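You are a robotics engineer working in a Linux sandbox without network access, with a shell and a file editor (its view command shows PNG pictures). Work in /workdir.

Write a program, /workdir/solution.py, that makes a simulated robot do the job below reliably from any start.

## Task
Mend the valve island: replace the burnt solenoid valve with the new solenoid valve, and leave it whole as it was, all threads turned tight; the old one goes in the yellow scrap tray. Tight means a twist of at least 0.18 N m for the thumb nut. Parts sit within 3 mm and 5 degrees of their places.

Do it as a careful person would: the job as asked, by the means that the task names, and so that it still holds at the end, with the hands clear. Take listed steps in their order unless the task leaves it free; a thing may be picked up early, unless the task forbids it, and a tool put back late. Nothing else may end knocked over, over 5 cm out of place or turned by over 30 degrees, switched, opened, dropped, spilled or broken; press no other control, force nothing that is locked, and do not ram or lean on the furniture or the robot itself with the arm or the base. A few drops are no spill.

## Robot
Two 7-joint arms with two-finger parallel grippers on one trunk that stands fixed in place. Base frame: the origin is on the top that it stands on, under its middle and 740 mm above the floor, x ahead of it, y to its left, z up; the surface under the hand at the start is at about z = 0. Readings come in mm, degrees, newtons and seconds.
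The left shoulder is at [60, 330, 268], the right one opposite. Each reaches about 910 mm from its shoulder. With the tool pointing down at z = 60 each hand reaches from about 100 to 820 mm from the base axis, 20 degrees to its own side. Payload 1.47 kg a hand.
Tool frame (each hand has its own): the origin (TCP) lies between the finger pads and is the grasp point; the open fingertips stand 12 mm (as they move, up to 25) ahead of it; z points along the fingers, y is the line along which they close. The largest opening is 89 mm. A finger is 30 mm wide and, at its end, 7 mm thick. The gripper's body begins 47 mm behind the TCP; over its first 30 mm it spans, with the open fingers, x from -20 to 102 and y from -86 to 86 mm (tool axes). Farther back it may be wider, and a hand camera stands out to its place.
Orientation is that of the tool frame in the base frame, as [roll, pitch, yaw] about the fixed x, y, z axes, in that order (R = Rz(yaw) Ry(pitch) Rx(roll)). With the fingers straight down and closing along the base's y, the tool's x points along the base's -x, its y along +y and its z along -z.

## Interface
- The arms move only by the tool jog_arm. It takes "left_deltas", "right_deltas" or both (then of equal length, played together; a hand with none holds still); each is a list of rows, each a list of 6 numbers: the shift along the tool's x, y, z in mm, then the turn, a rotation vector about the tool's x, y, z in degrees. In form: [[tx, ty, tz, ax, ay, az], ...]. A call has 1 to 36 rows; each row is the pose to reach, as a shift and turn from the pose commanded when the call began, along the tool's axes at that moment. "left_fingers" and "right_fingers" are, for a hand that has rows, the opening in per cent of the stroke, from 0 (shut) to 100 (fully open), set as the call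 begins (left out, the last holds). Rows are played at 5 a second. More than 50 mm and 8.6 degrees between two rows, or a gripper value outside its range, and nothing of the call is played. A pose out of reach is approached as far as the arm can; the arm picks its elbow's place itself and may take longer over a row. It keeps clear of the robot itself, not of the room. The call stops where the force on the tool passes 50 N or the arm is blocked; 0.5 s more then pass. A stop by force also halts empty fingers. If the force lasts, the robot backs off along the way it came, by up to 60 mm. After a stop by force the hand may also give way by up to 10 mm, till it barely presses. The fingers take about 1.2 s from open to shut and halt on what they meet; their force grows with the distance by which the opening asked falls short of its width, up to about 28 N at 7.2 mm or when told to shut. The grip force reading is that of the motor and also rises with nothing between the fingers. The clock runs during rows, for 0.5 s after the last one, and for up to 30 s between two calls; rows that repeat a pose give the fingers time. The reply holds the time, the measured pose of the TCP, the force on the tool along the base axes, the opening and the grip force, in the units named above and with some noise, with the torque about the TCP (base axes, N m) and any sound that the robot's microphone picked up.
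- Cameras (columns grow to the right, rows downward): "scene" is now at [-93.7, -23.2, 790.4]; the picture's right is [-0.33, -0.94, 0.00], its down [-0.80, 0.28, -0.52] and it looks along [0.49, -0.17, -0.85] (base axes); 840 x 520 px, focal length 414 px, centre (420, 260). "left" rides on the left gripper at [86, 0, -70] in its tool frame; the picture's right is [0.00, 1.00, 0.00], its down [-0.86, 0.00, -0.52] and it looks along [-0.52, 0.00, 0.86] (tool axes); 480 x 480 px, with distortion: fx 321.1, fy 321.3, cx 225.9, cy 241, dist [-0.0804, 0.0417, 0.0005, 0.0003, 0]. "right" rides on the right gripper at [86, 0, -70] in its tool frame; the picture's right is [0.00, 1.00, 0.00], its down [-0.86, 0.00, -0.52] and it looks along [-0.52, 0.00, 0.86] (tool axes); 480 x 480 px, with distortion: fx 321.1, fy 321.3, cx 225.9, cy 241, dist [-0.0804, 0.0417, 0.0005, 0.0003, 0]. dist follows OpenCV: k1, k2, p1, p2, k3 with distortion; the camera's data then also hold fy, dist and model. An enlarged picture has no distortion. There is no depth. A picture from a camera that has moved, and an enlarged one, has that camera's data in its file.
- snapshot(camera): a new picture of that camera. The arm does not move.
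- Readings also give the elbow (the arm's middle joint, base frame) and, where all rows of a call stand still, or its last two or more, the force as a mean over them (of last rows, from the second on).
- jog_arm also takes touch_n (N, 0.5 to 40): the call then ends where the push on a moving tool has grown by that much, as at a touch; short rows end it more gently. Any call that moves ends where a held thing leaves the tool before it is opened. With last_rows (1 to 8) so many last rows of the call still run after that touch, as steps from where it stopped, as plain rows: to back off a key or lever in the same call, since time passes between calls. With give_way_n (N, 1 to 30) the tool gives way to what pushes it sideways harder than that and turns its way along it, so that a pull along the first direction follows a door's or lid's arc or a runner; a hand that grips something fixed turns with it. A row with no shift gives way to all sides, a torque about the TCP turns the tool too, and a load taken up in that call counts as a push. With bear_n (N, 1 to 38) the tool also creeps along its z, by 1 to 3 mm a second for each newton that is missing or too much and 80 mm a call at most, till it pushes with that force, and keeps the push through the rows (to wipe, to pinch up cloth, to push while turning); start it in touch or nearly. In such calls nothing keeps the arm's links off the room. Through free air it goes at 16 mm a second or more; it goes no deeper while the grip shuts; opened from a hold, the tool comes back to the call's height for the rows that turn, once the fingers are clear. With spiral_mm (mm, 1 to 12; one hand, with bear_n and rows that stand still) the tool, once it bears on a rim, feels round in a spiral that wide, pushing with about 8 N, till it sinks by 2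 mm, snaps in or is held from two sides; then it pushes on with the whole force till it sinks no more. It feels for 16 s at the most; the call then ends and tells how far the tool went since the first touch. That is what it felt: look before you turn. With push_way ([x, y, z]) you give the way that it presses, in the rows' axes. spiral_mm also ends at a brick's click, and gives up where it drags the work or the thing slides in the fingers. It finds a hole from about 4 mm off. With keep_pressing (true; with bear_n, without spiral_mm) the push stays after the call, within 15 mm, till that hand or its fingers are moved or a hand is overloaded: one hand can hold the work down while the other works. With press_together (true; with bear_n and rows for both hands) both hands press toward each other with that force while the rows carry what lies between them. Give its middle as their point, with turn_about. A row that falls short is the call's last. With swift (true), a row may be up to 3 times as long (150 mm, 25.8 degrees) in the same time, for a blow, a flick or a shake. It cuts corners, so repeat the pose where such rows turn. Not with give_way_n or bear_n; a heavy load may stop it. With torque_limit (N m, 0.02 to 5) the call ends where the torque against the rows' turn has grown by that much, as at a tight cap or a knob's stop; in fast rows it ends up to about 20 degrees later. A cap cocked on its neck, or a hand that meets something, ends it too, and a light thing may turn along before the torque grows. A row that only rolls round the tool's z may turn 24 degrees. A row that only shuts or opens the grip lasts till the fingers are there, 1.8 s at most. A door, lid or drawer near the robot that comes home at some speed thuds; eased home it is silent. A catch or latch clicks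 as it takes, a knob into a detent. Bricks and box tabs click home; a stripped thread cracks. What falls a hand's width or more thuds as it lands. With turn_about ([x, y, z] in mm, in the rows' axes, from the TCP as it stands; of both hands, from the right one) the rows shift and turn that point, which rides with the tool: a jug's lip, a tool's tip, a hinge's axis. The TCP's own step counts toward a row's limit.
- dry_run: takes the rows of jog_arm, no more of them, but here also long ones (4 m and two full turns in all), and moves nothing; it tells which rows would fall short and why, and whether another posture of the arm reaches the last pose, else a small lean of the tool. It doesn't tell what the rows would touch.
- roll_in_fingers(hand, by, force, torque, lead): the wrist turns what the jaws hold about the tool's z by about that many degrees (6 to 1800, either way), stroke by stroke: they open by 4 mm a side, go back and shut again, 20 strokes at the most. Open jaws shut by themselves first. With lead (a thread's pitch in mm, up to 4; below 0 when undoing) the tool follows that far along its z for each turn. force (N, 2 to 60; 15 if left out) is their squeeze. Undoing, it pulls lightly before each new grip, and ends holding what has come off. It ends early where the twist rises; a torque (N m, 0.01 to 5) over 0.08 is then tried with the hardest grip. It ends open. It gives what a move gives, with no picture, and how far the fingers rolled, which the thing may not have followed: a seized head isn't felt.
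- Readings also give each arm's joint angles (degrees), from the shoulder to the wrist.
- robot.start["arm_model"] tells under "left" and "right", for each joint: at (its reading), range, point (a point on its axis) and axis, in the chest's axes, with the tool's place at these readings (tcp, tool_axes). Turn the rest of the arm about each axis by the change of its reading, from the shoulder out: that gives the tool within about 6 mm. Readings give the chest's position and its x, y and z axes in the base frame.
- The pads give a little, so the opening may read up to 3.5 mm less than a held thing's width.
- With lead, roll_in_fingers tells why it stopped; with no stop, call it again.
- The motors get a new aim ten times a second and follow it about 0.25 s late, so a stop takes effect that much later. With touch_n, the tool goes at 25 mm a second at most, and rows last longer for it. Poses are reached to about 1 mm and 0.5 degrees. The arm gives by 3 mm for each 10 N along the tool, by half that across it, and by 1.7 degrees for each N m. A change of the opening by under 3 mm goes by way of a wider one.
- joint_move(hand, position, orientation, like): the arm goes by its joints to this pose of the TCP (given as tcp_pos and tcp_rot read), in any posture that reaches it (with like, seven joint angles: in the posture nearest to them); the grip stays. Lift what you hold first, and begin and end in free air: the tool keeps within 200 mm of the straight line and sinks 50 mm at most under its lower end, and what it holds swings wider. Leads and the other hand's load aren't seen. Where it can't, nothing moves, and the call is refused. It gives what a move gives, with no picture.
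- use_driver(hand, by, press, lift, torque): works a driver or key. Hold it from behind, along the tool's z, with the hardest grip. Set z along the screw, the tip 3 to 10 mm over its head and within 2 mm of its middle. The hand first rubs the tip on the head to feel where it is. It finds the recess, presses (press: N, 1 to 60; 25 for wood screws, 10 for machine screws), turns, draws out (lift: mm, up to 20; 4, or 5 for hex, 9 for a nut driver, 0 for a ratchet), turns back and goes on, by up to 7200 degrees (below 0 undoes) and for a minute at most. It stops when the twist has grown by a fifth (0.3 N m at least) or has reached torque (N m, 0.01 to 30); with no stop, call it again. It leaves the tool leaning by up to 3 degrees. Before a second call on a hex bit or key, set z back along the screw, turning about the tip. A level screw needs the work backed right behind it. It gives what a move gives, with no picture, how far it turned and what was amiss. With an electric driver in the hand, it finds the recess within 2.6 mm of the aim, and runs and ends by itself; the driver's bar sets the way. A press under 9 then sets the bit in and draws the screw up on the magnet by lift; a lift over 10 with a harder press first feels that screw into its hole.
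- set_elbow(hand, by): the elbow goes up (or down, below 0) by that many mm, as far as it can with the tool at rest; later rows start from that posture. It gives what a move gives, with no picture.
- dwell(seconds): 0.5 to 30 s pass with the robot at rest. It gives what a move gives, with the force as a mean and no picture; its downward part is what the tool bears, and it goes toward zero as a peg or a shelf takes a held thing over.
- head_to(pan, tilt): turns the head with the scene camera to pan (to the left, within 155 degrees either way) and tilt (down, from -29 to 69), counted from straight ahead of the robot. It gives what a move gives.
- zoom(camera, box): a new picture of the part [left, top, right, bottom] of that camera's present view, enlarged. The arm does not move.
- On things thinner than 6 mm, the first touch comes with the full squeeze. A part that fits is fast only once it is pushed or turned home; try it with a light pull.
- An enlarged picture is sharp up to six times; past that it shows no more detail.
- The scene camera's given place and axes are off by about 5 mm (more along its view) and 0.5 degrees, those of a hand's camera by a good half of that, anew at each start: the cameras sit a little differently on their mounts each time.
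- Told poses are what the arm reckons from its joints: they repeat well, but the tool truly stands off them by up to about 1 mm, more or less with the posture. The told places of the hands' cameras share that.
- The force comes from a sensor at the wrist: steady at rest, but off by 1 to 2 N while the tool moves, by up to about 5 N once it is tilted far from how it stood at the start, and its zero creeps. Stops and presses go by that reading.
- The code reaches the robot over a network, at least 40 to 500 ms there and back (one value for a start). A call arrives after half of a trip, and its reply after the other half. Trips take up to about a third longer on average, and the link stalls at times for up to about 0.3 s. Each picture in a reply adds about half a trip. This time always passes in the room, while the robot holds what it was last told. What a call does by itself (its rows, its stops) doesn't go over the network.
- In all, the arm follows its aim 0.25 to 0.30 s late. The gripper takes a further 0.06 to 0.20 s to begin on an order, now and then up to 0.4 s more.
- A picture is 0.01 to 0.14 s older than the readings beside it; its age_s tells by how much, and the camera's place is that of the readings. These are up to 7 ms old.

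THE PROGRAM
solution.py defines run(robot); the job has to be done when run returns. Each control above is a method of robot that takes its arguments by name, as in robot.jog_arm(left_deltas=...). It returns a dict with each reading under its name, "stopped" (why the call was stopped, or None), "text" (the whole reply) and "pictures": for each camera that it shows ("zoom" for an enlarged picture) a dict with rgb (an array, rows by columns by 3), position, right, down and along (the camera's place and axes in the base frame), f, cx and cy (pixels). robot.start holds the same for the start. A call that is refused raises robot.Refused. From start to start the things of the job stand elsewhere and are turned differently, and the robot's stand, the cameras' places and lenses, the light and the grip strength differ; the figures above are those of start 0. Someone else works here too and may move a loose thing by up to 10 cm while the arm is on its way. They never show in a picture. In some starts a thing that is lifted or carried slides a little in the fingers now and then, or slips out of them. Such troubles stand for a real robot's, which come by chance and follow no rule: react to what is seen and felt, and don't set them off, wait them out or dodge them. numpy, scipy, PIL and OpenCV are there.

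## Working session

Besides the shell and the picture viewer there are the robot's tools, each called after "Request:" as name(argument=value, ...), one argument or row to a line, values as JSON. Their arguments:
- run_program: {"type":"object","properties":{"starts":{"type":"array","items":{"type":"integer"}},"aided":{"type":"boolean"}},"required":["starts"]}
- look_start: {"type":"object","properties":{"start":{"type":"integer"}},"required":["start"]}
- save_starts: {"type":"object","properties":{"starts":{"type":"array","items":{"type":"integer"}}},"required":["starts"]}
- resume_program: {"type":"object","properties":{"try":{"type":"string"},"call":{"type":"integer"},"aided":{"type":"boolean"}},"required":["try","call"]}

Start 0 reads:
clock: 0.0
left_tcp_pos: [318.8, 34.3, 379.5]
left_tcp_rot: [-180.0, 0.2, -179.9]
left_ft_force: [0.0, 0.0, 0.0]
left_ft_torque: [0.0, 0.0, 0.0]
left_opening: 88.7
left_grip_force: 0.0
left_joint angles: [41.0, -15.9, 6.5, 108.4, 1.7, 87.3, -132.7]
left_elbow: [33.1, 344.8, 563.9]
right_tcp_pos: [417.8, -385.6, 326.5]
right_tcp_rot: [-180.0, -0.1, -179.8]
right_ft_force: [0.0, 0.0, 0.0]
right_ft_torque: [0.0, 0.0, 0.0]
right_opening: 88.7
right_grip_force: 0.1
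right_joint angles: [-61.2, -31.8, 39.8, 122.1, 19.8, 83.8, 151.6]
right_elbow: [32.2, -208.1, 538.0]
chest position: [-0.2, 0.0, 268.0]
chest axes: [[1.0, -0.0002, 0.0], [0.0002, 1.0, 0.0], [0.0, 0.0, 1.0]]
head pan, tilt: [-19.4, 58.4]
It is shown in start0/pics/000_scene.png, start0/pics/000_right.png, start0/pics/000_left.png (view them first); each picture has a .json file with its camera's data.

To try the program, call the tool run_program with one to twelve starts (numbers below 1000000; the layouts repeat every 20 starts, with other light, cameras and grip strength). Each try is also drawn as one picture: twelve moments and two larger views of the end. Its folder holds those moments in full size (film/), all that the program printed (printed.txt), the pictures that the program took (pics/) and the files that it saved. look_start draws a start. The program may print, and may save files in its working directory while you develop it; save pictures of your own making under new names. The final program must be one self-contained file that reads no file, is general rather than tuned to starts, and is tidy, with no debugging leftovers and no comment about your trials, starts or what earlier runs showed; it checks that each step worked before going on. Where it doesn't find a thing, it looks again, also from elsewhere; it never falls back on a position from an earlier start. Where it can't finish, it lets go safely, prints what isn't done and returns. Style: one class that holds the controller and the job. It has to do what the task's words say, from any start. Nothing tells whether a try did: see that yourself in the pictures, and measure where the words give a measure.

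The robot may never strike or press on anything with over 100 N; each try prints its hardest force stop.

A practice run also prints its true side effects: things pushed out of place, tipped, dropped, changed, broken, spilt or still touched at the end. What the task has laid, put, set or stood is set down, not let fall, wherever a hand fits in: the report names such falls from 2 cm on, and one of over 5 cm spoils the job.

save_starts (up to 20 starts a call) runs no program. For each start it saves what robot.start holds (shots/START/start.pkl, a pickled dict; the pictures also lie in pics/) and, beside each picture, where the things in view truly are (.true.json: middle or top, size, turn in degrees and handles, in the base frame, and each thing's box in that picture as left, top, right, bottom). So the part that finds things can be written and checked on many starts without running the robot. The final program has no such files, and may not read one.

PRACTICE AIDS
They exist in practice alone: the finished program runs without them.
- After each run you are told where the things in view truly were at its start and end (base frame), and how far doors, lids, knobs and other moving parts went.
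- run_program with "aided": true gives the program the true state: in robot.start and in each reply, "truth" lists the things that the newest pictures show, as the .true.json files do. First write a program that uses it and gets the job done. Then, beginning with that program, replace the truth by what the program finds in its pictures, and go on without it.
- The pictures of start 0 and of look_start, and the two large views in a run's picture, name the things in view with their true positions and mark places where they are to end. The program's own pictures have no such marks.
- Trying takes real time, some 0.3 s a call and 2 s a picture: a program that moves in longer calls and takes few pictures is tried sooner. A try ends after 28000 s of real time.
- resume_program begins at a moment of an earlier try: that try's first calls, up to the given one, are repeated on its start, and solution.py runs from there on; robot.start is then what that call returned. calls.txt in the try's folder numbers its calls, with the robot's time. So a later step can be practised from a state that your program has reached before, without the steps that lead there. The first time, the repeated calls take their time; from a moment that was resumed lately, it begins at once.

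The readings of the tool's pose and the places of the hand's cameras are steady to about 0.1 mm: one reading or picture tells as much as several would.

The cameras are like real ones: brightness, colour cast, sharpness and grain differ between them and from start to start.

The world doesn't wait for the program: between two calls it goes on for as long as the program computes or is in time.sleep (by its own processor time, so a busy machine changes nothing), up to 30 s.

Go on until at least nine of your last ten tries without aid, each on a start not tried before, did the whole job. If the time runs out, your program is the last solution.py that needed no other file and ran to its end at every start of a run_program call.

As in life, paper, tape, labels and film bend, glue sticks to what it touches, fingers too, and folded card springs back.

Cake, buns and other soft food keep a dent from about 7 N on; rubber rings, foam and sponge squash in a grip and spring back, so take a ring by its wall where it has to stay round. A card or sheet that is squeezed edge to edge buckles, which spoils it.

```bash
cd /workdir; ls -laR . | head -50; cat start0/pics/*.json; nproc; free -g; python3 -c "import cv2, scipy, numpy; print(cv2.__version__, scipy.__version__, numpy.__version__)"
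```

```text
.:
total 16
drwxr-xr-x  4 agent agent 4096 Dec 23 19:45 .
drwxr-xr-x 22 root  root  4096 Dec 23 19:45 ..
drwxr-xr-x  2 agent agent 4096 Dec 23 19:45 pics
drwxr-xr-x  3 agent agent 4096 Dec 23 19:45 start0

./pics:
total 8
drwxr-xr-x 2 agent agent 4096 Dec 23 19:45 .
drwxr-xr-x 4 agent agent 4096 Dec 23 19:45 ..

./start0:
total 12
drwxr-xr-x 3 agent agent 4096 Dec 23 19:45 .
drwxr-xr-x 4 agent agent 4096 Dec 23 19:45 ..
drwxr-xr-x 2 agent agent 4096 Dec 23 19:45 pics

./start0/pics:
total 1256
drwxr-xr-x 2 agent agent   4096 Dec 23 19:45 .
drwxr-xr-x 3 agent agent   4096 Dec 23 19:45 ..
-rw-r--r-- 1 agent agent    271 Jan  1  1970 000_left.json
-rw-r--r-- 1 agent agent 377122 Jan  1  1970 000_left.png
-rw-r--r-- 1 agent agent    272 Jan  1  1970 000_right.json
-rw-r--r-- 1 agent agent 285483 Jan  1  1970 000_right.png
-rw-r--r-- 1 agent agent    195 Jan  1  1970 000_scene.json
-rw-r--r-- 1 agent agent 595111 Jan  1  1970 000_scene.png
{"position": [233.2, 35.1, 448.6], "right": [-0.0015, 1.0, -0.0012], "down": [0.8545, 0.0018, 0.5196], "along": [0.5196, -0.0002, -0.8545], "f": 321.1, "cx": 225.9, "cy": 241.0, "fy": 321.3, "dist": [-0.0804, 0.0417, 0.0005, 0.0003, 0], "model": "radial", "age_s": 0.082}{"position": [332.2, -386.3, 397.3], "right": [-0.0037, 1.0, -0.0008], "down": [0.8562, 0.0036, 0.5165], "along": [0.5165, 0.0012, -0.8563], "f": 321.1, "cx": 225.9, "cy": 241.0, "fy": 321.3, "dist": [-0.0804, 0.0417, 0.0005, 0.0003, 0], "model": "radial", "age_s": 0.079}{"position": [-93.7, -23.2, 790.4], "right": [-0.3316, -0.9434, 0.0], "down": [-0.8035, 0.2824, -0.524], "along": [0.4944, -0.1737, -0.8517], "f": 413.7, "cx": 420.0, "cy": 260.0, "age_s": 0.077}2
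               total        used        free      shared  buff/cache   available
Mem:               3           0           3           0           0           3
Swap:              0           0           0
4.12.0 1.16.1 2.3.5
```

View /workdir/start0/pics/000_scene.png

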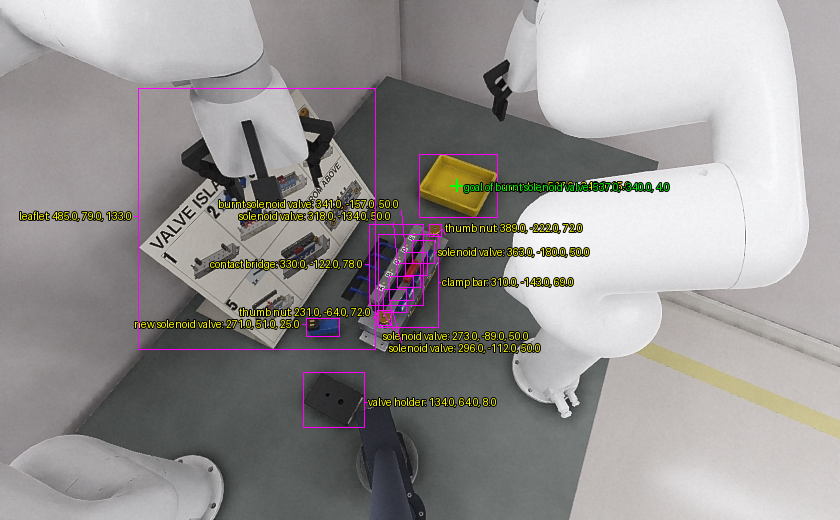

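View /workdir/start0/pics/000_right.png

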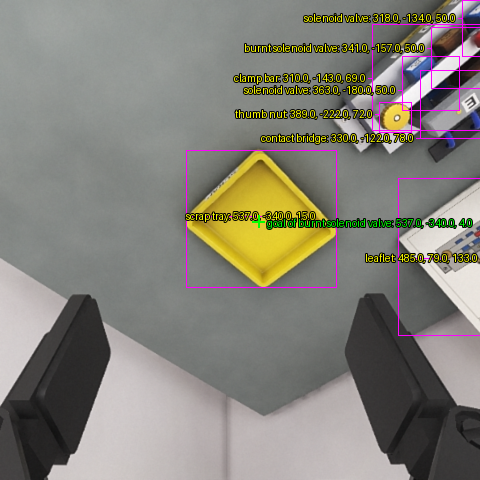

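View /workdir/start0/pics/000_left.png

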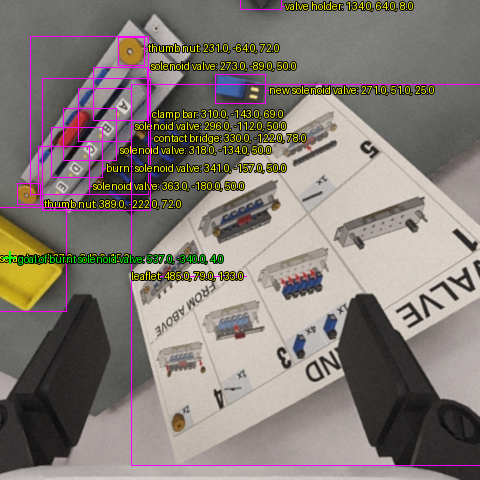

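Request:
save_starts(
  starts=[0,1,2,3,4,5,6,7,8,9,10,11,12,13,14,15,16,17,18,19],
)

```text
shots/0: start.pkl, pics/000_scene.true.json, pics/000_right.true.json, pics/000_left.true.json
shots/1: start.pkl, pics/000_scene.true.json, pics/000_right.true.json, pics/000_left.true.json
shots/2: start.pkl, pics/000_scene.true.json, pics/000_right.true.json, pics/000_left.true.json
shots/3: start.pkl, pics/000_scene.true.json, pics/000_right.true.json, pics/000_left.true.json
shots/4: start.pkl, pics/000_scene.true.json, pics/000_right.true.json, pics/000_left.true.json
start 5: the simulator could not run this start; take another
shots/6: start.pkl, pics/000_scene.true.json, pics/000_right.true.json, pics/000_left.true.json
shots/7: start.pkl, pics/000_scene.true.json, pics/000_right.true.json, pics/000_left.true.json
shots/8: start.pkl, pics/000_scene.true.json, pics/000_right.true.json, pics/000_left.true.json
shots/9: start.pkl, pics/000_scene.true.json, pics/000_right.true.json, pics/000_left.true.json
shots/10: start.pkl, pics/000_scene.true.json, pics/000_right.true.json, pics/000_left.true.json
shots/11: start.pkl, pics/000_scene.true.json, pics/000_right.true.json, pics/000_left.true.json
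shots/12: start.pkl, pics/000_scene.true.json, pics/000_right.true.json, pics/000_left.true.json
shots/13: start.pkl, pics/000_scene.true.json, pics/000_right.true.json, pics/000_left.true.json
shots/14: start.pkl, pics/000_scene.true.json, pics/000_right.true.json, pics/000_left.true.json
shots/15: start.pkl, pics/000_scene.true.json, pics/000_right.true.json, pics/000_left.true.json
shots/16: start.pkl, pics/000_scene.true.json, pics/000_right.true.json, pics/000_left.true.json
shots/17: start.pkl, pics/000_scene.true.json, pics/000_right.true.json, pics/000_left.true.json
shots/18: start.pkl, pics/000_scene.true.json, pics/000_right.true.json, pics/000_left.true.json
shots/19: start.pkl, pics/000_scene.true.json, pics/000_right.true.json, pics/000_left.true.json
```

```bash
cd /workdir; ls -R shots/0; cat shots/0/pics/000_scene.true.json; echo; python3 -c "
import pickle
d=pickle.load(open('shots/0/start.pkl','rb'))
for k,v in d.items():
    if k=='pictures':
        for c,p in v.items(): print(c,{a:(b if a!='rgb' else b.shape) for a,b in p.items()})
    else: print(k,v)
"
```

```text
shots/0:
pics
start.pkl

shots/0/pics:
000_left.json
000_left.png
000_left.true.json
000_right.json
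000_right.png
000_right.true.json
000_scene.json
000_scene.png
000_scene.true.json
{"time_s": 0.0, "things": [{"name": "clamp bar", "centre": [310.0, -143.0, 69.0], "size": [248.0, 16.0, 22.0], "yaw": -45.0, "tilt": 0, "foot_top_z": [58.0, 80.0], "box": [378, 234, 438, 327]}, {"name": "solenoid valve", "centre": [273.0, -89.0, 50.0], "size": [20.0, 56.0, 49.0], "yaw": -45.0, "tilt": 0, "foot_top_z": [25.0, 74.0], "box": [383, 289, 406, 312]}, {"name": "solenoid valve", "centre": [296.0, -112.0, 50.0], "size": [20.0, 56.0, 49.0], "yaw": -45.0, "tilt": 0, "foot_top_z": [25.0, 74.0], "box": [389, 276, 413, 300]}, {"name": "solenoid valve", "centre": [318.0, -134.0, 50.0], "size": [20.0, 56.0, 49.0], "yaw": -45.0, "tilt": 0, "foot_top_z": [25.0, 74.0], "box": [397, 263, 420, 287]}, {"name": "new solenoid valve", "centre": [271.0, 51.0, 25.0], "size": [20.0, 56.0, 49.0], "yaw": -10.0, "tilt": 0, "foot_top_z": [0.0, 49.0], "box": [306, 318, 339, 336]}, {"name": "solenoid valve", "centre": [363.0, -180.0, 50.0], "size": [20.0, 56.0, 49.0], "yaw": -45.0, "tilt": 0, "foot_top_z": [25.0, 74.0], "box": [412, 240, 434, 263]}, {"name": "thumb nut", "centre": [231.0, -64.0, 72.0], "size": [26.0, 26.0, 15.0], "yaw": -45.0, "tilt": 0, "foot_top_z": [64.0, 79.0], "box": [377, 310, 391, 325]}, {"name": "thumb nut", "centre": [389.0, -222.0, 72.0], "size": [26.0, 26.0, 15.0], "yaw": -45.0, "tilt": 0, "foot_top_z": [64.0, 79.0], "box": [429, 224, 441, 236]}, {"name": "contact bridge", "centre": [330.0, -122.0, 78.0], "size": [192.0, 20.0, 28.0], "yaw": -45.0, "tilt": 0, "foot_top_z": [64.0, 92.0], "box": [369, 224, 423, 305]}, {"name": "burnt solenoid valve", "centre": [341.0, -157.0, 50.0], "size": [20.0, 56.0, 49.0], "yaw": -45.0, "tilt": 0, "foot_top_z": [25.0, 74.0], "box": [405, 252, 427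, 275]}, {"name": "yellow scrap tray", "top": [537.0, -340.0, 4.0], "size": [120.0, 140.0], "yaw": -45.0}, {"name": "leaflet", "centre": [485.0, 79.0, 133.0], "size": [420.0, 193.0, 265.0], "yaw": -44.0, "tilt": 0, "foot_top_z": [0.0, 265.0], "box": [138, 88, 375, 349]}, {"name": "scrap tray", "centre": [537.0, -340.0, 15.0], "size": [130.0, 150.0, 30.0], "yaw": -45.0, "tilt": 0, "foot_top_z": [0.0, 30.0], "box": [419, 154, 497, 217]}, {"name": "valve holder", "centre": [134.0, 64.0, 8.0], "size": [60.0, 90.0, 16.0], "yaw": -45.0, "tilt": 0, "foot_top_z": [0.0, 16.0], "box": [303, 372, 364, 427]}]}
stopped None
text clock: 0.0
left_tcp_pos: [318.8, 34.3, 379.5]
left_tcp_rot: [-180.0, 0.2, -179.9]
left_ft_force: [0.0, 0.0, 0.0]
left_ft_torque: [0.0, 0.0, 0.0]
left_opening: 88.7
left_grip_force: 0.0
left_joint angles: [41.0, -15.9, 6.5, 108.4, 1.7, 87.3, -132.7]
left_elbow: [33.1, 344.8, 563.9]
right_tcp_pos: [417.8, -385.6, 326.5]
right_tcp_rot: [-180.0, -0.1, -179.8]
right_ft_force: [0.0, 0.0, 0.0]
right_ft_torque: [0.0, 0.0, 0.0]
right_opening: 88.7
right_grip_force: 0.1
right_joint angles: [-61.2, -31.8, 39.8, 122.1, 19.8, 83.8, 151.6]
right_elbow: [32.2, -208.1, 538.0]
chest position: [-0.2, 0.0, 268.0]
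chest axes: [[1.0, -0.0002, 0.0], [0.0002, 1.0, 0.0], [0.0, 0.0, 1.0]]
head pan, tilt: [-19.4, 58.4]
clock 0.0
left_tcp_pos [318.8, 34.3, 379.5]
left_tcp_rot [-180.0, 0.2, -179.9]
left_ft_force [0.0, 0.0, 0.0]
left_ft_torque [0.0, 0.0, 0.0]
left_opening 88.7
left_grip_force 0.0
left_joint angles [41.0, -15.9, 6.5, 108.4, 1.7, 87.3, -132.7]
left_elbow [33.1, 344.8, 563.9]
right_tcp_pos [417.8, -385.6, 326.5]
right_tcp_rot [-180.0, -0.1, -179.8]
right_ft_force [0.0, 0.0, 0.0]
right_ft_torque [0.0, 0.0, 0.0]
right_opening 88.7
right_grip_force 0.1
right_joint angles [-61.2, -31.8, 39.8, 122.1, 19.8, 83.8, 151.6]
right_elbow [32.2, -208.1, 538.0]
chest position [-0.2, 0.0, 268.0]
chest axes [[1.0, -0.0002, 0.0], [0.0002, 1.0, 0.0], [0.0, 0.0, 1.0]]
head pan, tilt [-19.4, 58.4]
scene {'position': array([-93.7, -23.2, 790.4]), 'right': array([-0.3316, -0.9434,  0.    ]), 'down': array([-0.8035,  0.2824, -0.524 ]), 'along': array([ 0.4944, -0.1737, -0.8517]), 'f': 413.7, 'cx': 420.0, 'cy': 260.0, 'age_s': 0.077, 'rgb': (520, 840, 3)}
right {'position': array([ 332.2, -386.3,  397.3]), 'right': array([-3.7e-03,  1.0e+00, -8.0e-04]), 'down': array([0.8562, 0.0036, 0.5165]), 'along': array([ 0.5165,  0.0012, -0.8563]), 'f': 321.1, 'cx': 225.9, 'cy': 241.0, 'fy': 321.3, 'dist': array([-0.0804,  0.0417,  0.0005,  0.0003,  0.    ]), 'model': 'radial', 'age_s': 0.079, 'rgb': (480, 480, 3)}
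left {'position': array([233.2,  35.1, 448.6]), 'right': array([-0.0015,  1.    , -0.0012]), 'down': array([0.8545, 0.0018, 0.5196]), 'along': array([ 5.196e-01, -2.000e-04, -8.545e-01]), 'f': 321.1, 'cx': 225.9, 'cy': 241.0, 'fy': 321.3, 'dist': array([-0.0804,  0.0417,  0.0005,  0.0003,  0.    ]), 'model': 'radial', 'age_s': 0.082, 'rgb': (480, 480, 3)}
arm_model {'left': {'at': [41.05, -15.92, 6.46, 108.38, 1.68, 87.31, -132.75], 'range': [[-175.0, 175.0], [-116.0, 118.0], [-175.0, 175.0], [-3.0, 181.0], [-175.0, 175.0], [-95.0, 178.0], [-175.0, 175.0]], 'point': [[60.0, 330.0, 0.0], [60.0, 330.0, 0.0], [-0.6, 382.8, 281.8], [33.3, 345.4, 296.1], [266.5, 90.3, 358.2], [266.5, 90.3, 358.2], [318.4, 34.4, 261.4]], 'axis': [[0.0, 0.0, -1.0], [0.6567, 0.7542, 0.0], [0.2069, -0.1801, -0.9617], [0.734, 0.6784, 0.0308], [-0.6791, 0.7327, 0.0445], [0.7335, 0.6797, 0.0015], [-0.0028, 0.0008, 1.0]], 'slides': [False, False, False, False, False, False, False], 'tcp': [318.9, 34.3, 111.6], 'tool_axes': [[-1.0, -0.0013, -0.0028], [-0.0013, 1.0, -0.0008], [0.0028, -0.0008, -1.0]]}, 'right': {'at': [-61.22, -31.83, 39.81, 122.14, 19.81, 83.79, 151.64], 'range': [[-175.0, 175.0], [-116.0, 118.0], [-175.0, 175.0], [-3.0, 181.0], [-175.0, 175.0], [-95.0, 178.0], [-175.0, 175.0]], 'point': [[60.0, -330.0, 0.0], [60.0, -330.0, 0.0], [-14.4, -194.6, 249.0], [31.6, -208.4, 270.3], [351.1, -349.7, 305.4], [351.1, -349.7, 305.4], [418.0, -385.6, 208.3]], 'axis': [[0.0, 0.0, 1.0], [0.8765, 0.4814, 0.0], [-0.2539, 0.4622, 0.8497], [0.4113, 0.8466, -0.3376], [0.8763, -0.4692, -0.109], [0.472, 0.8816, -0.0008], [-0.0011, -0.0003, -1.0]], 'slides': [False, False, False, False, False, False, False], 'tcp': [417.9, -385.6, 58.5], 'tool_axes': [[-1.0, -0.0034, 0.0011], [-0.0034, 1.0, -0.0003], [-0.0011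, -0.0003, -1.0]]}}
```

```bash
cd /workdir; mkdir -p tmp; python3 -c "
import cv2,numpy as np,glob,os
ims=[]
for s in range(20):
    p=f'shots/{s}/pics/000_scene.png'
    if os.path.exists(p):
        im=cv2.imread(p); cv2.putText(im,str(s),(10,40),0,1.3,(0,0,255),3); ims.append(im)
while len(ims)%6: ims.append(ims[0]*0)
for k in range(0,len(ims),6):
    g=ims[k:k+6]
    cv2.imwrite(f'tmp/m{k//6}.jpg',np.vstack([np.hstack(g[i:i+2]) for i in range(0,6,2)]))
"
```

```text
(no output)
```

View /workdir/tmp/m0.jpg

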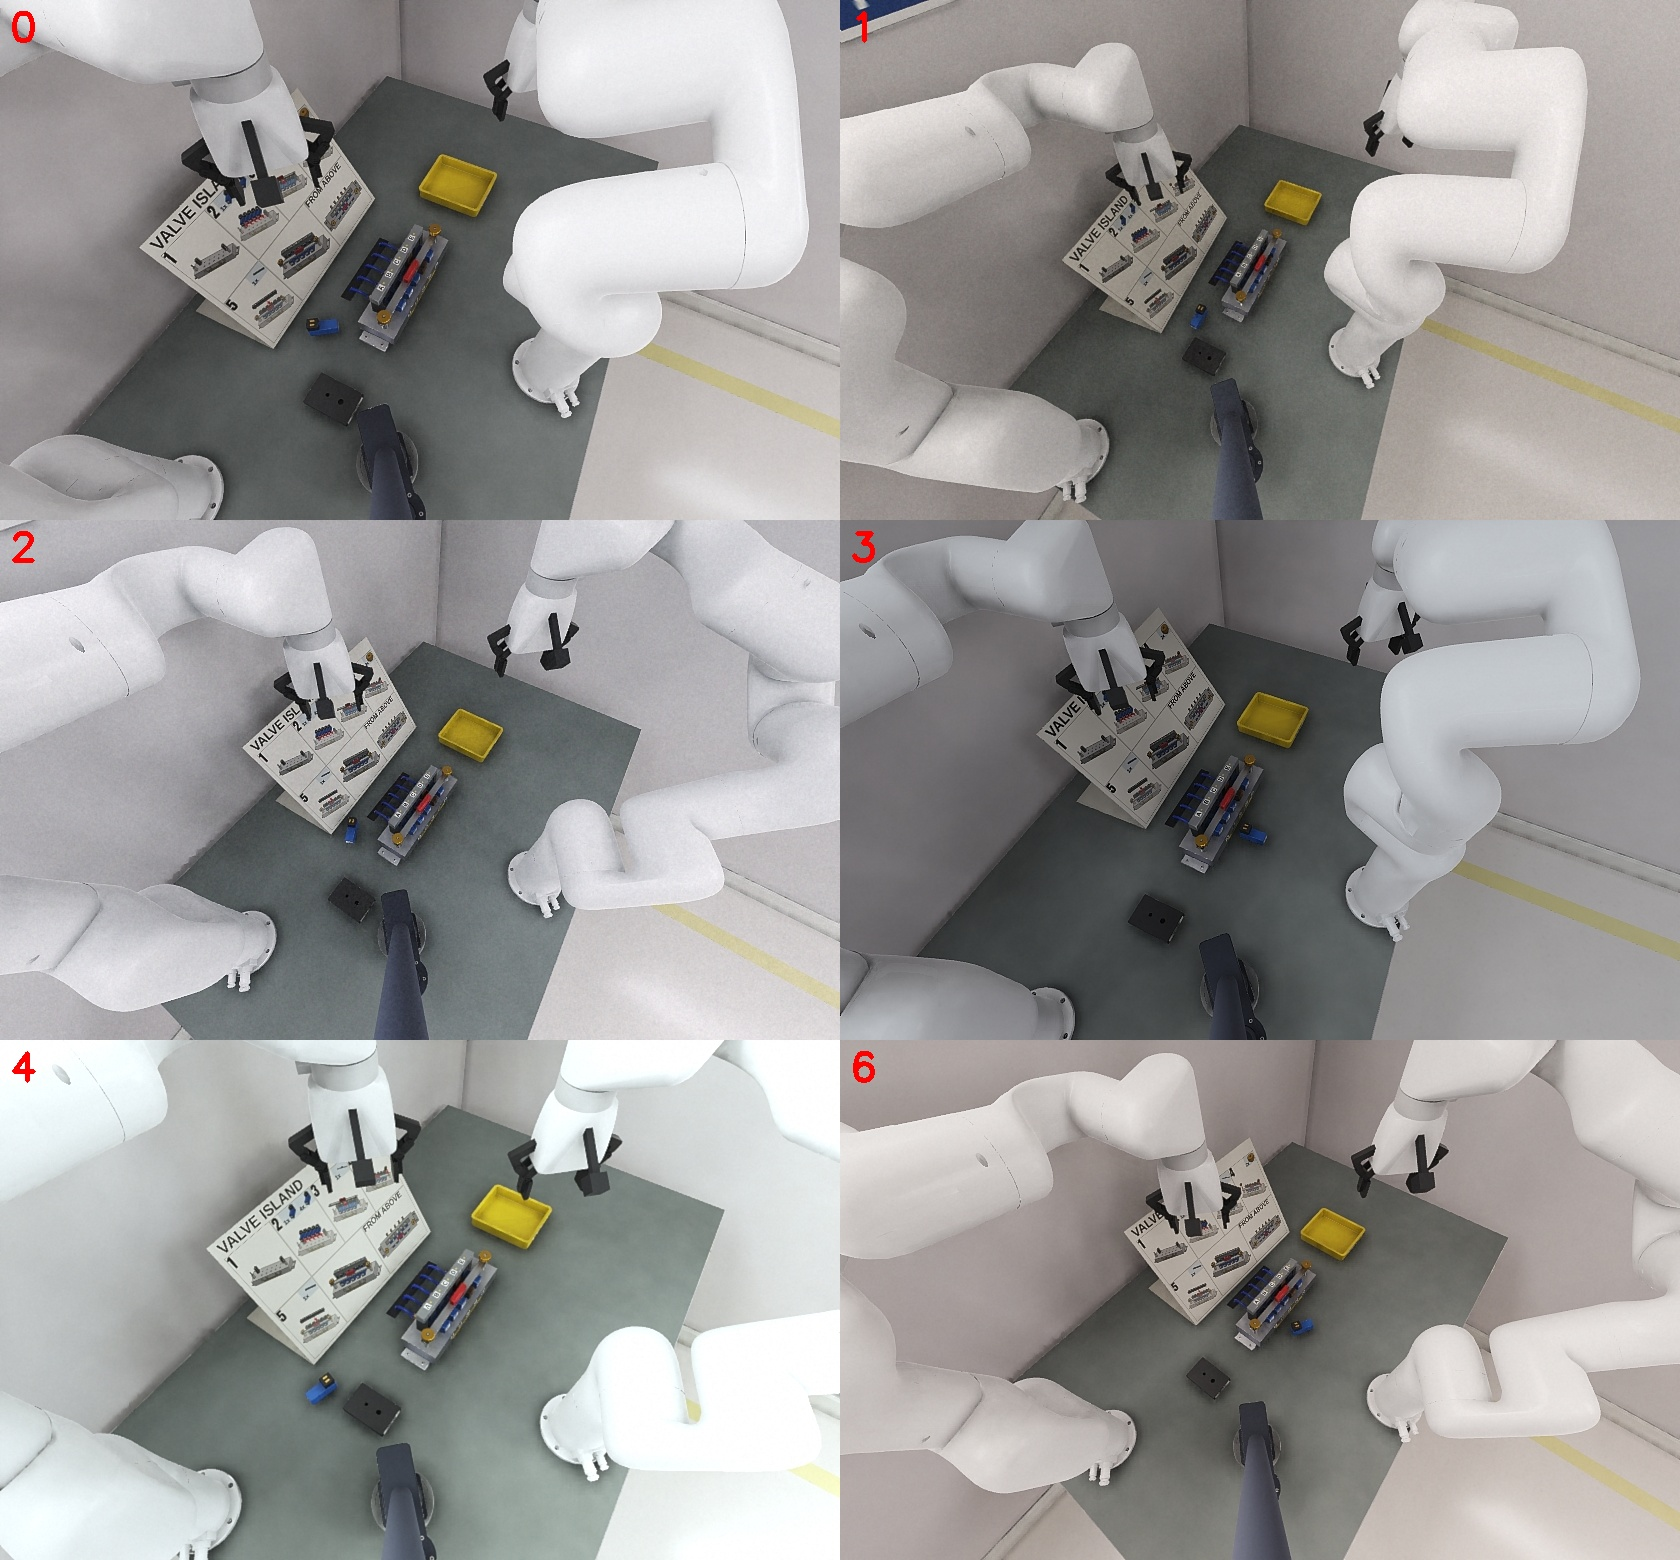

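```bash
cd /workdir; cat > tmp/tab.py <<'E'
import json,glob,os,pickle,numpy as np
for s in range(20):
    if not os.path.exists(f'shots/{s}/start.pkl'): continue
    th={}
    for c in ('scene','left','right'):
        for t in json.load(open(f'shots/{s}/pics/000_{c}.true.json'))['things']:
            th[(t['name'],tuple(t.get('centre',t.get('top'))))]=t
    d=pickle.load(open(f'shots/{s}/start.pkl','rb'))
    print('==',s,'L',d['left_tcp_pos'],'R',d['right_tcp_pos'],d['head pan, tilt'],d['chest position'])
    bar=[t for t in th.values() if t['name']=='clamp bar'][0]
    a=np.radians(bar['yaw']);R=np.array([[np.cos(a),np.sin(a)],[-np.sin(a),np.cos(a)]])
    out=[]
    for t in th.values():
        if t['name'] in('solenoid valve','yellow scrap tray','thumb nut'):continue
        c=np.array(t.get('centre',t.get('top')))
        l=R@(c[:2]-bar['centre'][:2])
        out.append(f"{t['name'][:9]} {c.astype(int).tolist()} y{t['yaw']:.0f} loc{l.round().astype(int).tolist()}"+(f" sz{t['size']}" if t['name'] in ('clamp bar',) else ''))
    print('   '+' | '.join(sorted(out)), len([t for t in th.values() if t['name']=='solenoid valve']))
E
python3 tmp/tab.py
```

```text
== 0 L [318.8, 34.3, 379.5] R [417.8, -385.6, 326.5] [-19.4, 58.4] [-0.2, 0.0, 268.0]
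   burnt sol [341, -157, 50] y-45 loc[32, 12] | clamp bar [310, -143, 69] y-45 loc[0, 0] sz[248.0, 16.0, 22.0] | contact b [330, -122, 78] y-45 loc[-1, 29] | leaflet [485, 79, 133] y-44 loc[-33, 281] | new solen [271, 51, 25] y-10 loc[-165, 110] | scrap tra [537, -340, 15] y-45 loc[300, 21] | valve hol [134, 64, 8] y-45 loc[-271, 22] 4
== 1 L [462.5, 19.5, 293.7] R [387.5, -503.9, 342.3] [-19.2, 56.9] [-0.0, 0.4, 268.0]
   burnt sol [376, -192, 50] y-45 loc[32, 12] | clamp bar [345, -178, 69] y-45 loc[0, 0] sz[248.0, 16.0, 22.0] | contact b [366, -158, 78] y-45 loc[1, 29] | leaflet [488, 59, 133] y-40 loc[-66, 269] | new solen [267, 17, 25] y-132 loc[-193, 83] | scrap tra [573, -375, 15] y-45 loc[301, 22] | valve hol [170, 28, 8] y-45 loc[-269, 22] 4
== 2 L [388.3, 50.6, 324.8] R [388.9, -331.1, 357.5] [-12.5, 58.2] [0.1, -0.1, 267.9]
   burnt sol [305, -122, 50] y-45 loc[32, 12] | clamp bar [274, -108, 69] y-45 loc[0, 0] sz[248.0, 16.0, 22.0] | contact b [295, -87, 78] y-45 loc[0, 30] | leaflet [490, 61, 133] y-43 loc[33, 272] | new solen [259, 80, 25] y-108 loc[-144, 122] | scrap tra [502, -304, 15] y-45 loc[300, 23] | valve hol [99, 99, 8] y-45 loc[-270, 23] 4
== 3 L [462.1, 25.7, 307.9] R [449.8, -471.0, 278.8] [-20.3, 56.0] [0.1, -0.0, 267.9]
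   burnt sol [376, -122, 50] y-45 loc[32, 12] | clamp bar [345, -108, 69] y-45 loc[0, 0] sz[248.0, 16.0, 22.0] | contact b [366, -87, 78] y-45 loc[0, 30] | leaflet [593, 10, 133] y-43 loc[92, 259] | new solen [266, -138, 25] y-43 loc[-35, -77] | scrap tra [573, -304, 15] y-45 loc[300, 23] | valve hol [170, 99, 8] y-45 loc[-270, 23] 4
== 4 L [390.8, -25.5, 365.7] R [369.6, -323.8, 312.0] [-11.3, 58.1] [0.0, -0.0, 268.0]
   burnt sol [376, -192, 50] y-45 loc[32, 12] | clamp bar [345, -178, 69] y-45 loc[0, 0] sz[248.0, 16.0, 22.0] | contact b [366, -158, 78] y-45 loc[1, 29] | leaflet [498, 44, 133] y-46 loc[-49, 265] | new solen [221, 115, 25] y-151 loc[-295, 120] | scrap tra [573, -375, 15] y-45 loc[301, 22] | valve hol [170, 28, 8] y-45 loc[-269, 22] 4
== 6 L [386.9, 59.7, 309.6] R [386.9, -308.6, 354.6] [-7.3, 58.0] [0.2, -0.1, 268.2]
   burnt sol [376, -122, 50] y-45 loc[32, 12] | clamp bar [345, -108, 69] y-45 loc[0, 0] sz[248.0, 16.0, 22.0] | contact b [366, -87, 78] y-45 loc[0, 30] | leaflet [533, 40, 133] y-46 loc[28, 238] | new solen [267, -149, 25] y14 loc[-26, -84] | scrap tra [573, -304, 15] y-45 loc[300, 23] | valve hol [170, 99, 8] y-45 loc[-270, 23] 4
== 7 L [387.5, -57.6, 293.5] R [441.3, -454.0, 326.5] [-30.3, 50.0] [0.1, 0.0, 268.0]
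   burnt sol [380, -252, 50] y-90 loc[32, 12] | clamp bar [368, -220, 69] y-90 loc[0, 0] sz[248.0, 16.0, 22.0] | contact b [397, -220, 78] y-90 loc[0, 29] | leaflet [629, -117, 133] y-98 loc[-103, 261] | new solen [277, -83, 25] y-32 loc[-137, -91] | scrap tra [390, -520, 15] y-90 loc[300, 22] | valve hol [390, 50, 8] y-90 loc[-270, 22] 4
== 8 L [456.3, 77.1, 375.0] R [363.3, -327.7, 351.9] [-3.2, 60.1] [-0.0, 0.0, 268.0]
   burnt sol [305, -122, 50] y-45 loc[32, 12] | clamp bar [274, -108, 69] y-45 loc[0, 0] sz[248.0, 16.0, 22.0] | contact b [295, -87, 78] y-45 loc[0, 30] | leaflet [523, 9, 133] y-49 loc[93, 259] | new solen [222, 107, 25] y153 loc[-189, 115] | scrap tra [502, -304, 15] y-45 loc[300, 23] 4
== 9 L [526.9, 87.5, 352.6] R [477.8, -463.8, 285.1] [-6.8, 65.3] [-0.1, -0.0, 267.9]
   burnt sol [305, -122, 50] y-45 loc[32, 12] | clamp bar [274, -108, 69] y-45 loc[0, 0] sz[248.0, 16.0, 22.0] | contact b [295, -87, 78] y-45 loc[0, 30] | leaflet [468, 69, 133] y-41 loc[12, 262] | new solen [35, 177, 25] y70 loc[-371, 33] | scrap tra [502, -304, 15] y-45 loc[300, 23] 4
== 10 L [462.0, 24.9, 278.1] R [465.6, -445.5, 293.9] [-18.0, 61.1] [0.1, -0.0, 268.0]
   burnt sol [305, -122, 50] y-45 loc[32, 12] | clamp bar [274, -108, 69] y-45 loc[0, 0] sz[248.0, 16.0, 22.0] | contact b [295, -87, 78] y-45 loc[0, 30] | leaflet [469, 59, 133] y-39 loc[20, 256] | new solen [143, -84, 25] y-6 loc[-110, -76] | scrap tra [502, -304, 15] y-45 loc[300, 23] 4
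== 11 L [388.3, 50.6, 316.2] R [408.5, -327.6, 305.0] [-5.4, 59.9] [0.1, 0.0, 267.9]
   burnt sol [305, -122, 50] y-45 loc[32, 12] | clamp bar [274, -108, 69] y-45 loc[0, 0] sz[248.0, 16.0, 22.0] | contact b [295, -87, 78] y-45 loc[0, 30] | leaflet [492, 54, 133] y-43 loc[40, 269] | new solen [212, 98, 25] y29 loc[-190, 102] | scrap tra [502, -304, 15] y-45 loc[300, 23] | valve hol [99, 99, 8] y-45 loc[-270, 23] 4
== 12 L [372.6, 382.7, 300.8] R [390.5, 30.0, 300.9] [1.1, 65.6] [-0.1, 0.1, 267.8]
   burnt sol [303, 119, 50] y-135 loc[32, 12] | clamp bar [317, 150, 69] y-135 loc[0, 0] sz[248.0, 16.0, 22.0] | contact b [337, 130, 78] y-135 loc[0, 28] | leaflet [564, 69, 133] y-123 loc[-117, 232] | new solen [420, 329, 25] y-49 loc[-199, -54] | scrap tra [120, -78, 15] y-135 loc[301, 22] | valve hol [523, 325, 8] y-135 loc[-269, 22] 4
== 13 L [318.7, -32.9, 380.3] R [352.7, -472.3, 336.1] [-23.2, 55.0] [-0.1, 0.0, 267.9]
   burnt sol [376, -192, 50] y-45 loc[32, 12] | clamp bar [345, -178, 69] y-45 loc[0, 0] sz[248.0, 16.0, 22.0] | contact b [366, -158, 78] y-45 loc[1, 29] | leaflet [463, 75, 133] y-49 loc[-95, 262] | new solen [245, -219, 25] y150 loc[-42, -100] | scrap tra [573, -375, 15] y-45 loc[301, 22] | valve hol [170, 28, 8] y-45 loc[-269, 22] 4
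== 14 L [462.4, -14.9, 296.6] R [437.2, -465.5, 316.2] [-30.6, 54.5] [0.1, -0.1, 267.8]
   burnt sol [376, -192, 50] y-45 loc[32, 12] | clamp bar [345, -178, 69] y-45 loc[0, 0] sz[248.0, 16.0, 22.0] | contact b [366, -158, 78] y-45 loc[1, 29] | leaflet [574, -28, 133] y-48 loc[56, 268] | new solen [309, 20, 25] y-27 loc[-165, 115] | scrap tra [573, -375, 15] y-45 loc[301, 22] | valve hol [170, 28, 8] y-45 loc[-269, 22] 4
== 15 L [462.4, -10.3, 330.2] R [441.0, -464.7, 301.3] [-13.5, 57.1] [-0.1, -0.0, 268.1]
   burnt sol [376, -192, 50] y-45 loc[32, 12] | clamp bar [345, -178, 69] y-45 loc[0, 0] sz[248.0, 16.0, 22.0] | contact b [366, -158, 78] y-45 loc[1, 29] | leaflet [589, -59, 133] y-38 loc[88, 257] | new solen [284, 122, 25] y29 loc[-255, 169] | scrap tra [573, -375, 15] y-45 loc[301, 22] | valve hol [170, 28, 8] y-45 loc[-269, 22] 4
== 16 L [388.8, 50.0, 300.5] R [371.6, -276.1, 338.4] [-15.9, 57.7] [-0.1, 0.2, 268.2]
   burnt sol [376, -122, 50] y-45 loc[32, 12] | clamp bar [345, -108, 69] y-45 loc[0, 0] sz[248.0, 16.0, 22.0] | contact b [366, -87, 78] y-45 loc[0, 30] | leaflet [599, 12, 133] y-44 loc[95, 264] | new solen [201, -62, 25] y-116 loc[-134, -69] | scrap tra [573, -304, 15] y-45 loc[300, 23] | valve hol [170, 99, 8] y-45 loc[-270, 23] 4
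== 17 L [317.1, 47.6, 374.1] R [335.9, -318.1, 370.0] [-11.9, 57.7] [0.0, -0.0, 267.9]
   burnt sol [376, -122, 50] y-45 loc[32, 12] | clamp bar [345, -108, 69] y-45 loc[0, 0] sz[248.0, 16.0, 22.0] | contact b [366, -87, 78] y-45 loc[0, 30] | leaflet [560, 57, 133] y-40 loc[35, 269] | new solen [230, 38, 25] y-61 loc[-185, 22] | scrap tra [573, -304, 15] y-45 loc[300, 23] | valve hol [170, 99, 8] y-45 loc[-270, 23] 4
== 18 L [319.9, 28.0, 380.0] R [490.3, -439.7, 322.4] [-13.8, 63.1] [0.1, 0.1, 268.0]
   burnt sol [341, -157, 50] y-45 loc[32, 12] | clamp bar [310, -143, 69] y-45 loc[0, 0] sz[248.0, 16.0, 22.0] | contact b [330, -122, 78] y-45 loc[-1, 29] | leaflet [498, 52, 133] y-50 loc[-5, 271] | new solen [128, 185, 25] y-113 loc[-361, 103] | scrap tra [537, -340, 15] y-45 loc[300, 21] | valve hol [134, 64, 8] y-45 loc[-271, 22] 4
== 19 L [389.9, 35.6, 334.0] R [337.6, -317.5, 354.6] [-10.9, 56.7] [0.1, -0.1, 268.1]
   burnt sol [376, -192, 50] y-45 loc[32, 12] | clamp bar [345, -178, 69] y-45 loc[0, 0] sz[248.0, 16.0, 22.0] | contact b [366, -158, 78] y-45 loc[1, 29] | leaflet [597, -60, 133] y-50 loc[95, 262] | new solen [273, 162, 25] y56 loc[-291, 190] | scrap tra [573, -375, 15] y-45 loc[301, 22] | valve hol [170, 28, 8] y-45 loc[-269, 22] 4
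```

```bash
cd /workdir; cat > tmp/base.py <<'E'
import numpy as np, cv2, pickle, json
from scipy.spatial.transform import Rotation as Rot
def rpy(a): return Rot.from_euler('xyz',a,degrees=True).as_matrix()
def down(yaw,pitch=0.):
    # tool x points to heading yaw (deg); pitch>0 leans the fingers toward tool +x
    c,s=np.cos(np.radians(yaw)),np.sin(np.radians(yaw))
    R=np.array([[c,s,0],[s,-c,0],[0,0,-1.]])
    return R@Rot.from_euler('y',pitch,degrees=True).as_matrix()
class B:
    def __init__(s,robot):
        s.r=robot; s.last=robot.start; s.n=0
    def pose(s,h): return np.array(s.last[h+'_tcp_pos'],float),rpy(s.last[h+'_tcp_rot'])
    def call(s,name,**k):
        s.last=getattr(s.r,name)(**k); return s.last
    def move(s,h,p,R=None,step=40,astep=8,hold=1,**k):
        p0,R0=s.pose(h)
        if R is None:R=R0
        d=R0.T@(np.array(p,float)-p0); rv=Rot.from_matrix(R0.T@R).as_rotvec(degrees=True)
        n=int(max(1,np.ceil(np.linalg.norm(d)/step),np.ceil(np.linalg.norm(rv)/astep)))
        rows=[list(np.r_[d,rv]*min(1,(i+1)/n)) for i in range(n+hold)]
        if 'f' in k: k[h+'_fingers']=k.pop('f')
        r=s.call('jog_arm',**{h+'_deltas':rows},**k)
        print('move',h,np.round(p,1),'->',r[h+'_tcp_pos'],r[h+'_tcp_rot'],'F',r[h+'_ft_force'],'op',r[h+'_opening'],r['stopped'],r[h+'_joint angles'],list(r.get('pictures',{})))
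        return r
    def snap(s,c,name):
        r=s.r.snapshot(camera=c); p=r['pictures'][c]; s.save(p,name); return p
    def zoom(s,c,box,name):
        r=s.r.zoom(camera=c,box=box); p=r['pictures']['zoom']; s.save(p,name); return p
    def save(s,p,name):
        cv2.imwrite(name+'.png',p['rgb'][:,:,::-1]); pickle.dump(p,open(name+'.pkl','wb'))
        print(name,p['rgb'].shape,p['f'],p['cx'],p['cy'])
    def camto(s,h,target,dist,heading,elev):
        # camera looks at target from dist, facing heading, looking down by elev
        R=down(heading+180,0)@Rot.from_euler('y',-(58.8-elev),degrees=True).as_matrix()
        al=R@np.array([-0.5176,0,0.8556])
        c=np.array(target)-dist*al
        return c-R@np.array([86,0,-70.]),R
E
cat tmp/base.py > solution.py; cat >> solution.py <<'E'
def run(robot):
    b=B(robot)
    print([a for a in dir(robot) if not a.startswith('_')])
    b.zoom('scene',[340,200,480,360],'s_isl')
    p,R=b.camto('left',[485,79,133],420,46,45)
    b.move('left',p,R)
    print(b.last['text'])
    b.snap('left','leaf')
    b.zoom('left',[40,100,240,300],'leaf_a')
    b.zoom('left',[220,100,420,300],'leaf_b')
    b.zoom('left',[130,100,330,300],'leaf_c')
    p,R=b.camto('left',[310,-143,50],280,45,45)
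    p0,R0=b.pose('left')
    b.move('left',p,R)
    b.snap('left','isl1')
    b.zoom('left',[60,120,240,300],'isl1_a')
    b.zoom('left',[220,120,400,300],'isl1_b')
E
```

```text
(no output)
```

Request:
run_program(
  starts=[0],
  aided=true,
)

```text
start 0: the program ran to its end; ended at 7 s after 10 calls; force stops 0; side effects: none; picture: runs/002_start0/film.png
truly, at the start (base frame, mm): clamp bar middle [310.0, -143.0, 69.0], turned -45.0 degrees; solenoid valve middle [273.0, -89.0, 50.0], turned -45.0 degrees; solenoid valve middle [296.0, -112.0, 50.0], turned -45.0 degrees; solenoid valve middle [318.0, -134.0, 50.0], turned -45.0 degrees; new solenoid valve middle [271.0, 51.0, 25.0], turned -10.0 degrees; solenoid valve middle [363.0, -180.0, 50.0], turned -45.0 degrees; thumb nut middle [231.0, -64.0, 72.0], turned -45.0 degrees; thumb nut middle [389.0, -222.0, 72.0], turned -45.0 degrees; contact bridge middle [330.0, -122.0, 78.0], turned -45.0 degrees; burnt solenoid valve middle [341.0, -157.0, 50.0], turned -45.0 degrees; yellow scrap tray top [537.0, -340.0, 4.0], turned -45.0 degrees; leaflet middle [485.0, 79.0, 133.0], turned -44.0 degrees; scrap tray middle [537.0, -340.0, 15.0], turned -45.0 degrees; valve holder middle [134.0, 64.0, 8.0], turned -45.0 degrees
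truly, at the end (base frame, mm): clamp bar middle [310.0, -143.0, 69.0], turned -45.0 degrees; solenoid valve middle [273.0, -89.0, 50.0], turned -45.0 degrees; solenoid valve middle [296.0, -112.0, 50.0], turned -45.0 degrees; solenoid valve middle [318.0, -134.0, 50.0], turned -45.0 degrees; new solenoid valve middle [271.0, 51.0, 25.0], turned -10.0 degrees; solenoid valve middle [363.0, -180.0, 50.0], turned -45.0 degrees; thumb nut middle [231.0, -64.0, 72.0], turned -45.0 degrees; thumb nut middle [389.0, -222.0, 72.0], turned -45.0 degrees; contact bridge middle [330.0, -122.0, 78.0], turned -45.0 degrees; burnt solenoid valve middle [341.0, -157.0, 50.0], turned -45.0 degrees; yellow scrap tray top [537.0, -340.0, 4.0], turned -45.0 degrees; scrap tray middle [537.0, -340.0, 15.0], turned -45.0 degrees; leaflet middle [485.0, 79.0, 133.0], turned -44.0 degrees; valve holder middle [134.0, 64.0, 8.0], turned -45.0 degrees
['Refused', 'start']
s_isl (520, 840, 3) 1344.5 452.5 195.0
move left [348.4 -62.4 382.7] -> [348.6, -63.0, 382.7] [-179.8, 13.8, -133.8] F [0.0, -0.2, -0.1] op 88.7 None [43.3, 5.9, 18.6, 85.1, -15.1, 93.4, -72.3] []
clock: 2.5
left_tcp_pos: [348.6, -63.0, 382.7]
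left_tcp_rot: [-179.8, 13.8, -133.8]
left_ft_force: [0.0, -0.2, -0.1]
left_ft_torque: [0.04, 0.01, 0.01]
left_opening: 88.7
left_grip_force: 0.0
left_joint angles: [43.3, 5.9, 18.6, 85.1, -15.1, 93.4, -72.3]
left_elbow: [107.0, 263.1, 553.9]
right_tcp_pos: [417.8, -385.7, 326.5]
right_tcp_rot: [-180.0, -0.1, -179.8]
right_ft_force: [0.1, -0.1, -0.2]
right_ft_torque: [0.02, 0.02, 0.0]
right_opening: 88.7
right_grip_force: 0.1
right_joint angles: [-61.2, -31.8, 39.8, 122.2, 19.8, 83.8, 151.6]
right_elbow: [32.2, -208.1, 538.0]
left joints allow a turn about the tool's z of: [100.0, -250.0]
chest position: [-0.2, 0.0, 268.0]
chest axes: [[1.0, 0.0, 0.0], [0.0, 1.0, 0.0], [0.0, 0.0, 1.0]]
head pan, tilt: [-19.4, 58.4]
leaf (480, 480, 3) 321.1 225.9 241.0
leaf_a (480, 480, 3) 746.0 446.8 339.0
leaf_b (480, 480, 3) 745.4 13.9 339.0
leaf_c (480, 480, 3) 754.4 230.1 339.1
move left [ 240.9 -212.1  200.6] -> [273.2, -165.4, 257.3] [179.8, 13.8, -134.9] F [0.1, -0.2, -0.2] op 88.7 None [52.3, 19.1, 23.8, 88.8, -19.5, 81.7, -55.2] []
isl1 (480, 480, 3) 321.1 225.9 241.0
isl1_a (480, 480, 3) 833.5 442.9 323.3
isl1_b (480, 480, 3) 832.3 15.5 323.2
```

```bash
cd /workdir; ls -R runs/002_start0; cat runs/002_start0/calls.txt; cat > tmp/mont.py <<'E'
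import sys,cv2,numpy as np
out=sys.argv[1]; cols=int(sys.argv[2]); sc=float(sys.argv[3]); ims=[cv2.imread(p) for p in sys.argv[4:]]
h=max(i.shape[0] for i in ims); w=max(i.shape[1] for i in ims)
ims=[cv2.copyMakeBorder(i,0,h-i.shape[0],0,w-i.shape[1],0) for i in ims]
while len(ims)%cols: ims.append(ims[0]*0)
m=np.vstack([np.hstack(ims[i:i+cols]) for i in range(0,len(ims),cols)])
if sc!=1: m=cv2.resize(m,None,fx=sc,fy=sc,interpolation=cv2.INTER_CUBIC if sc>1 else cv2.INTER_AREA)
cv2.imwrite(out,m)
E
cd runs/002_start0; python3 ../../tmp/mont.py ../../tmp/a.png 3 1 leaf.png leaf_a.png leaf_b.png isl1.png isl1_a.png isl1_b.png
```

```text
runs/002_start0:
calls.txt
film
film.png
isl1.pkl
isl1.png
isl1_a.pkl
isl1_a.png
isl1_b.pkl
isl1_b.png
leaf.pkl
leaf.png
leaf_a.pkl
leaf_a.png
leaf_b.pkl
leaf_b.png
leaf_c.pkl
leaf_c.png
pics
printed.txt
s_isl.pkl
s_isl.png
solution.py

runs/002_start0/film:
00_0s.png
01_0s.png
02_0s.png
03_6s.png
04_6s.png
05_6s.png
06_6s.png
07_6s.png
08_6s.png
09_7s.png
10_7s.png
11_7s.png

runs/002_start0/pics:
000_left.json
000_left.png
000_right.json
000_right.png
000_scene.json
000_scene.png
001_zoom.json
001_zoom.png
003_left.json
003_left.png
004_zoom.json
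004_zoom.png
005_zoom.json
005_zoom.png
006_zoom.json
006_zoom.png
009_left.json
009_left.png
010_zoom.json
010_zoom.png
011_zoom.json
011_zoom.png
1 0.2 s zoom
2 2.5 s jog_arm
3 2.7 s snapshot
4 3.1 s zoom
5 3.4 s zoom
6 3.8 s zoom
7 5.7 s jog_arm
8 5.9 s snapshot
9 6.2 s zoom
10 6.6 s zoom
```

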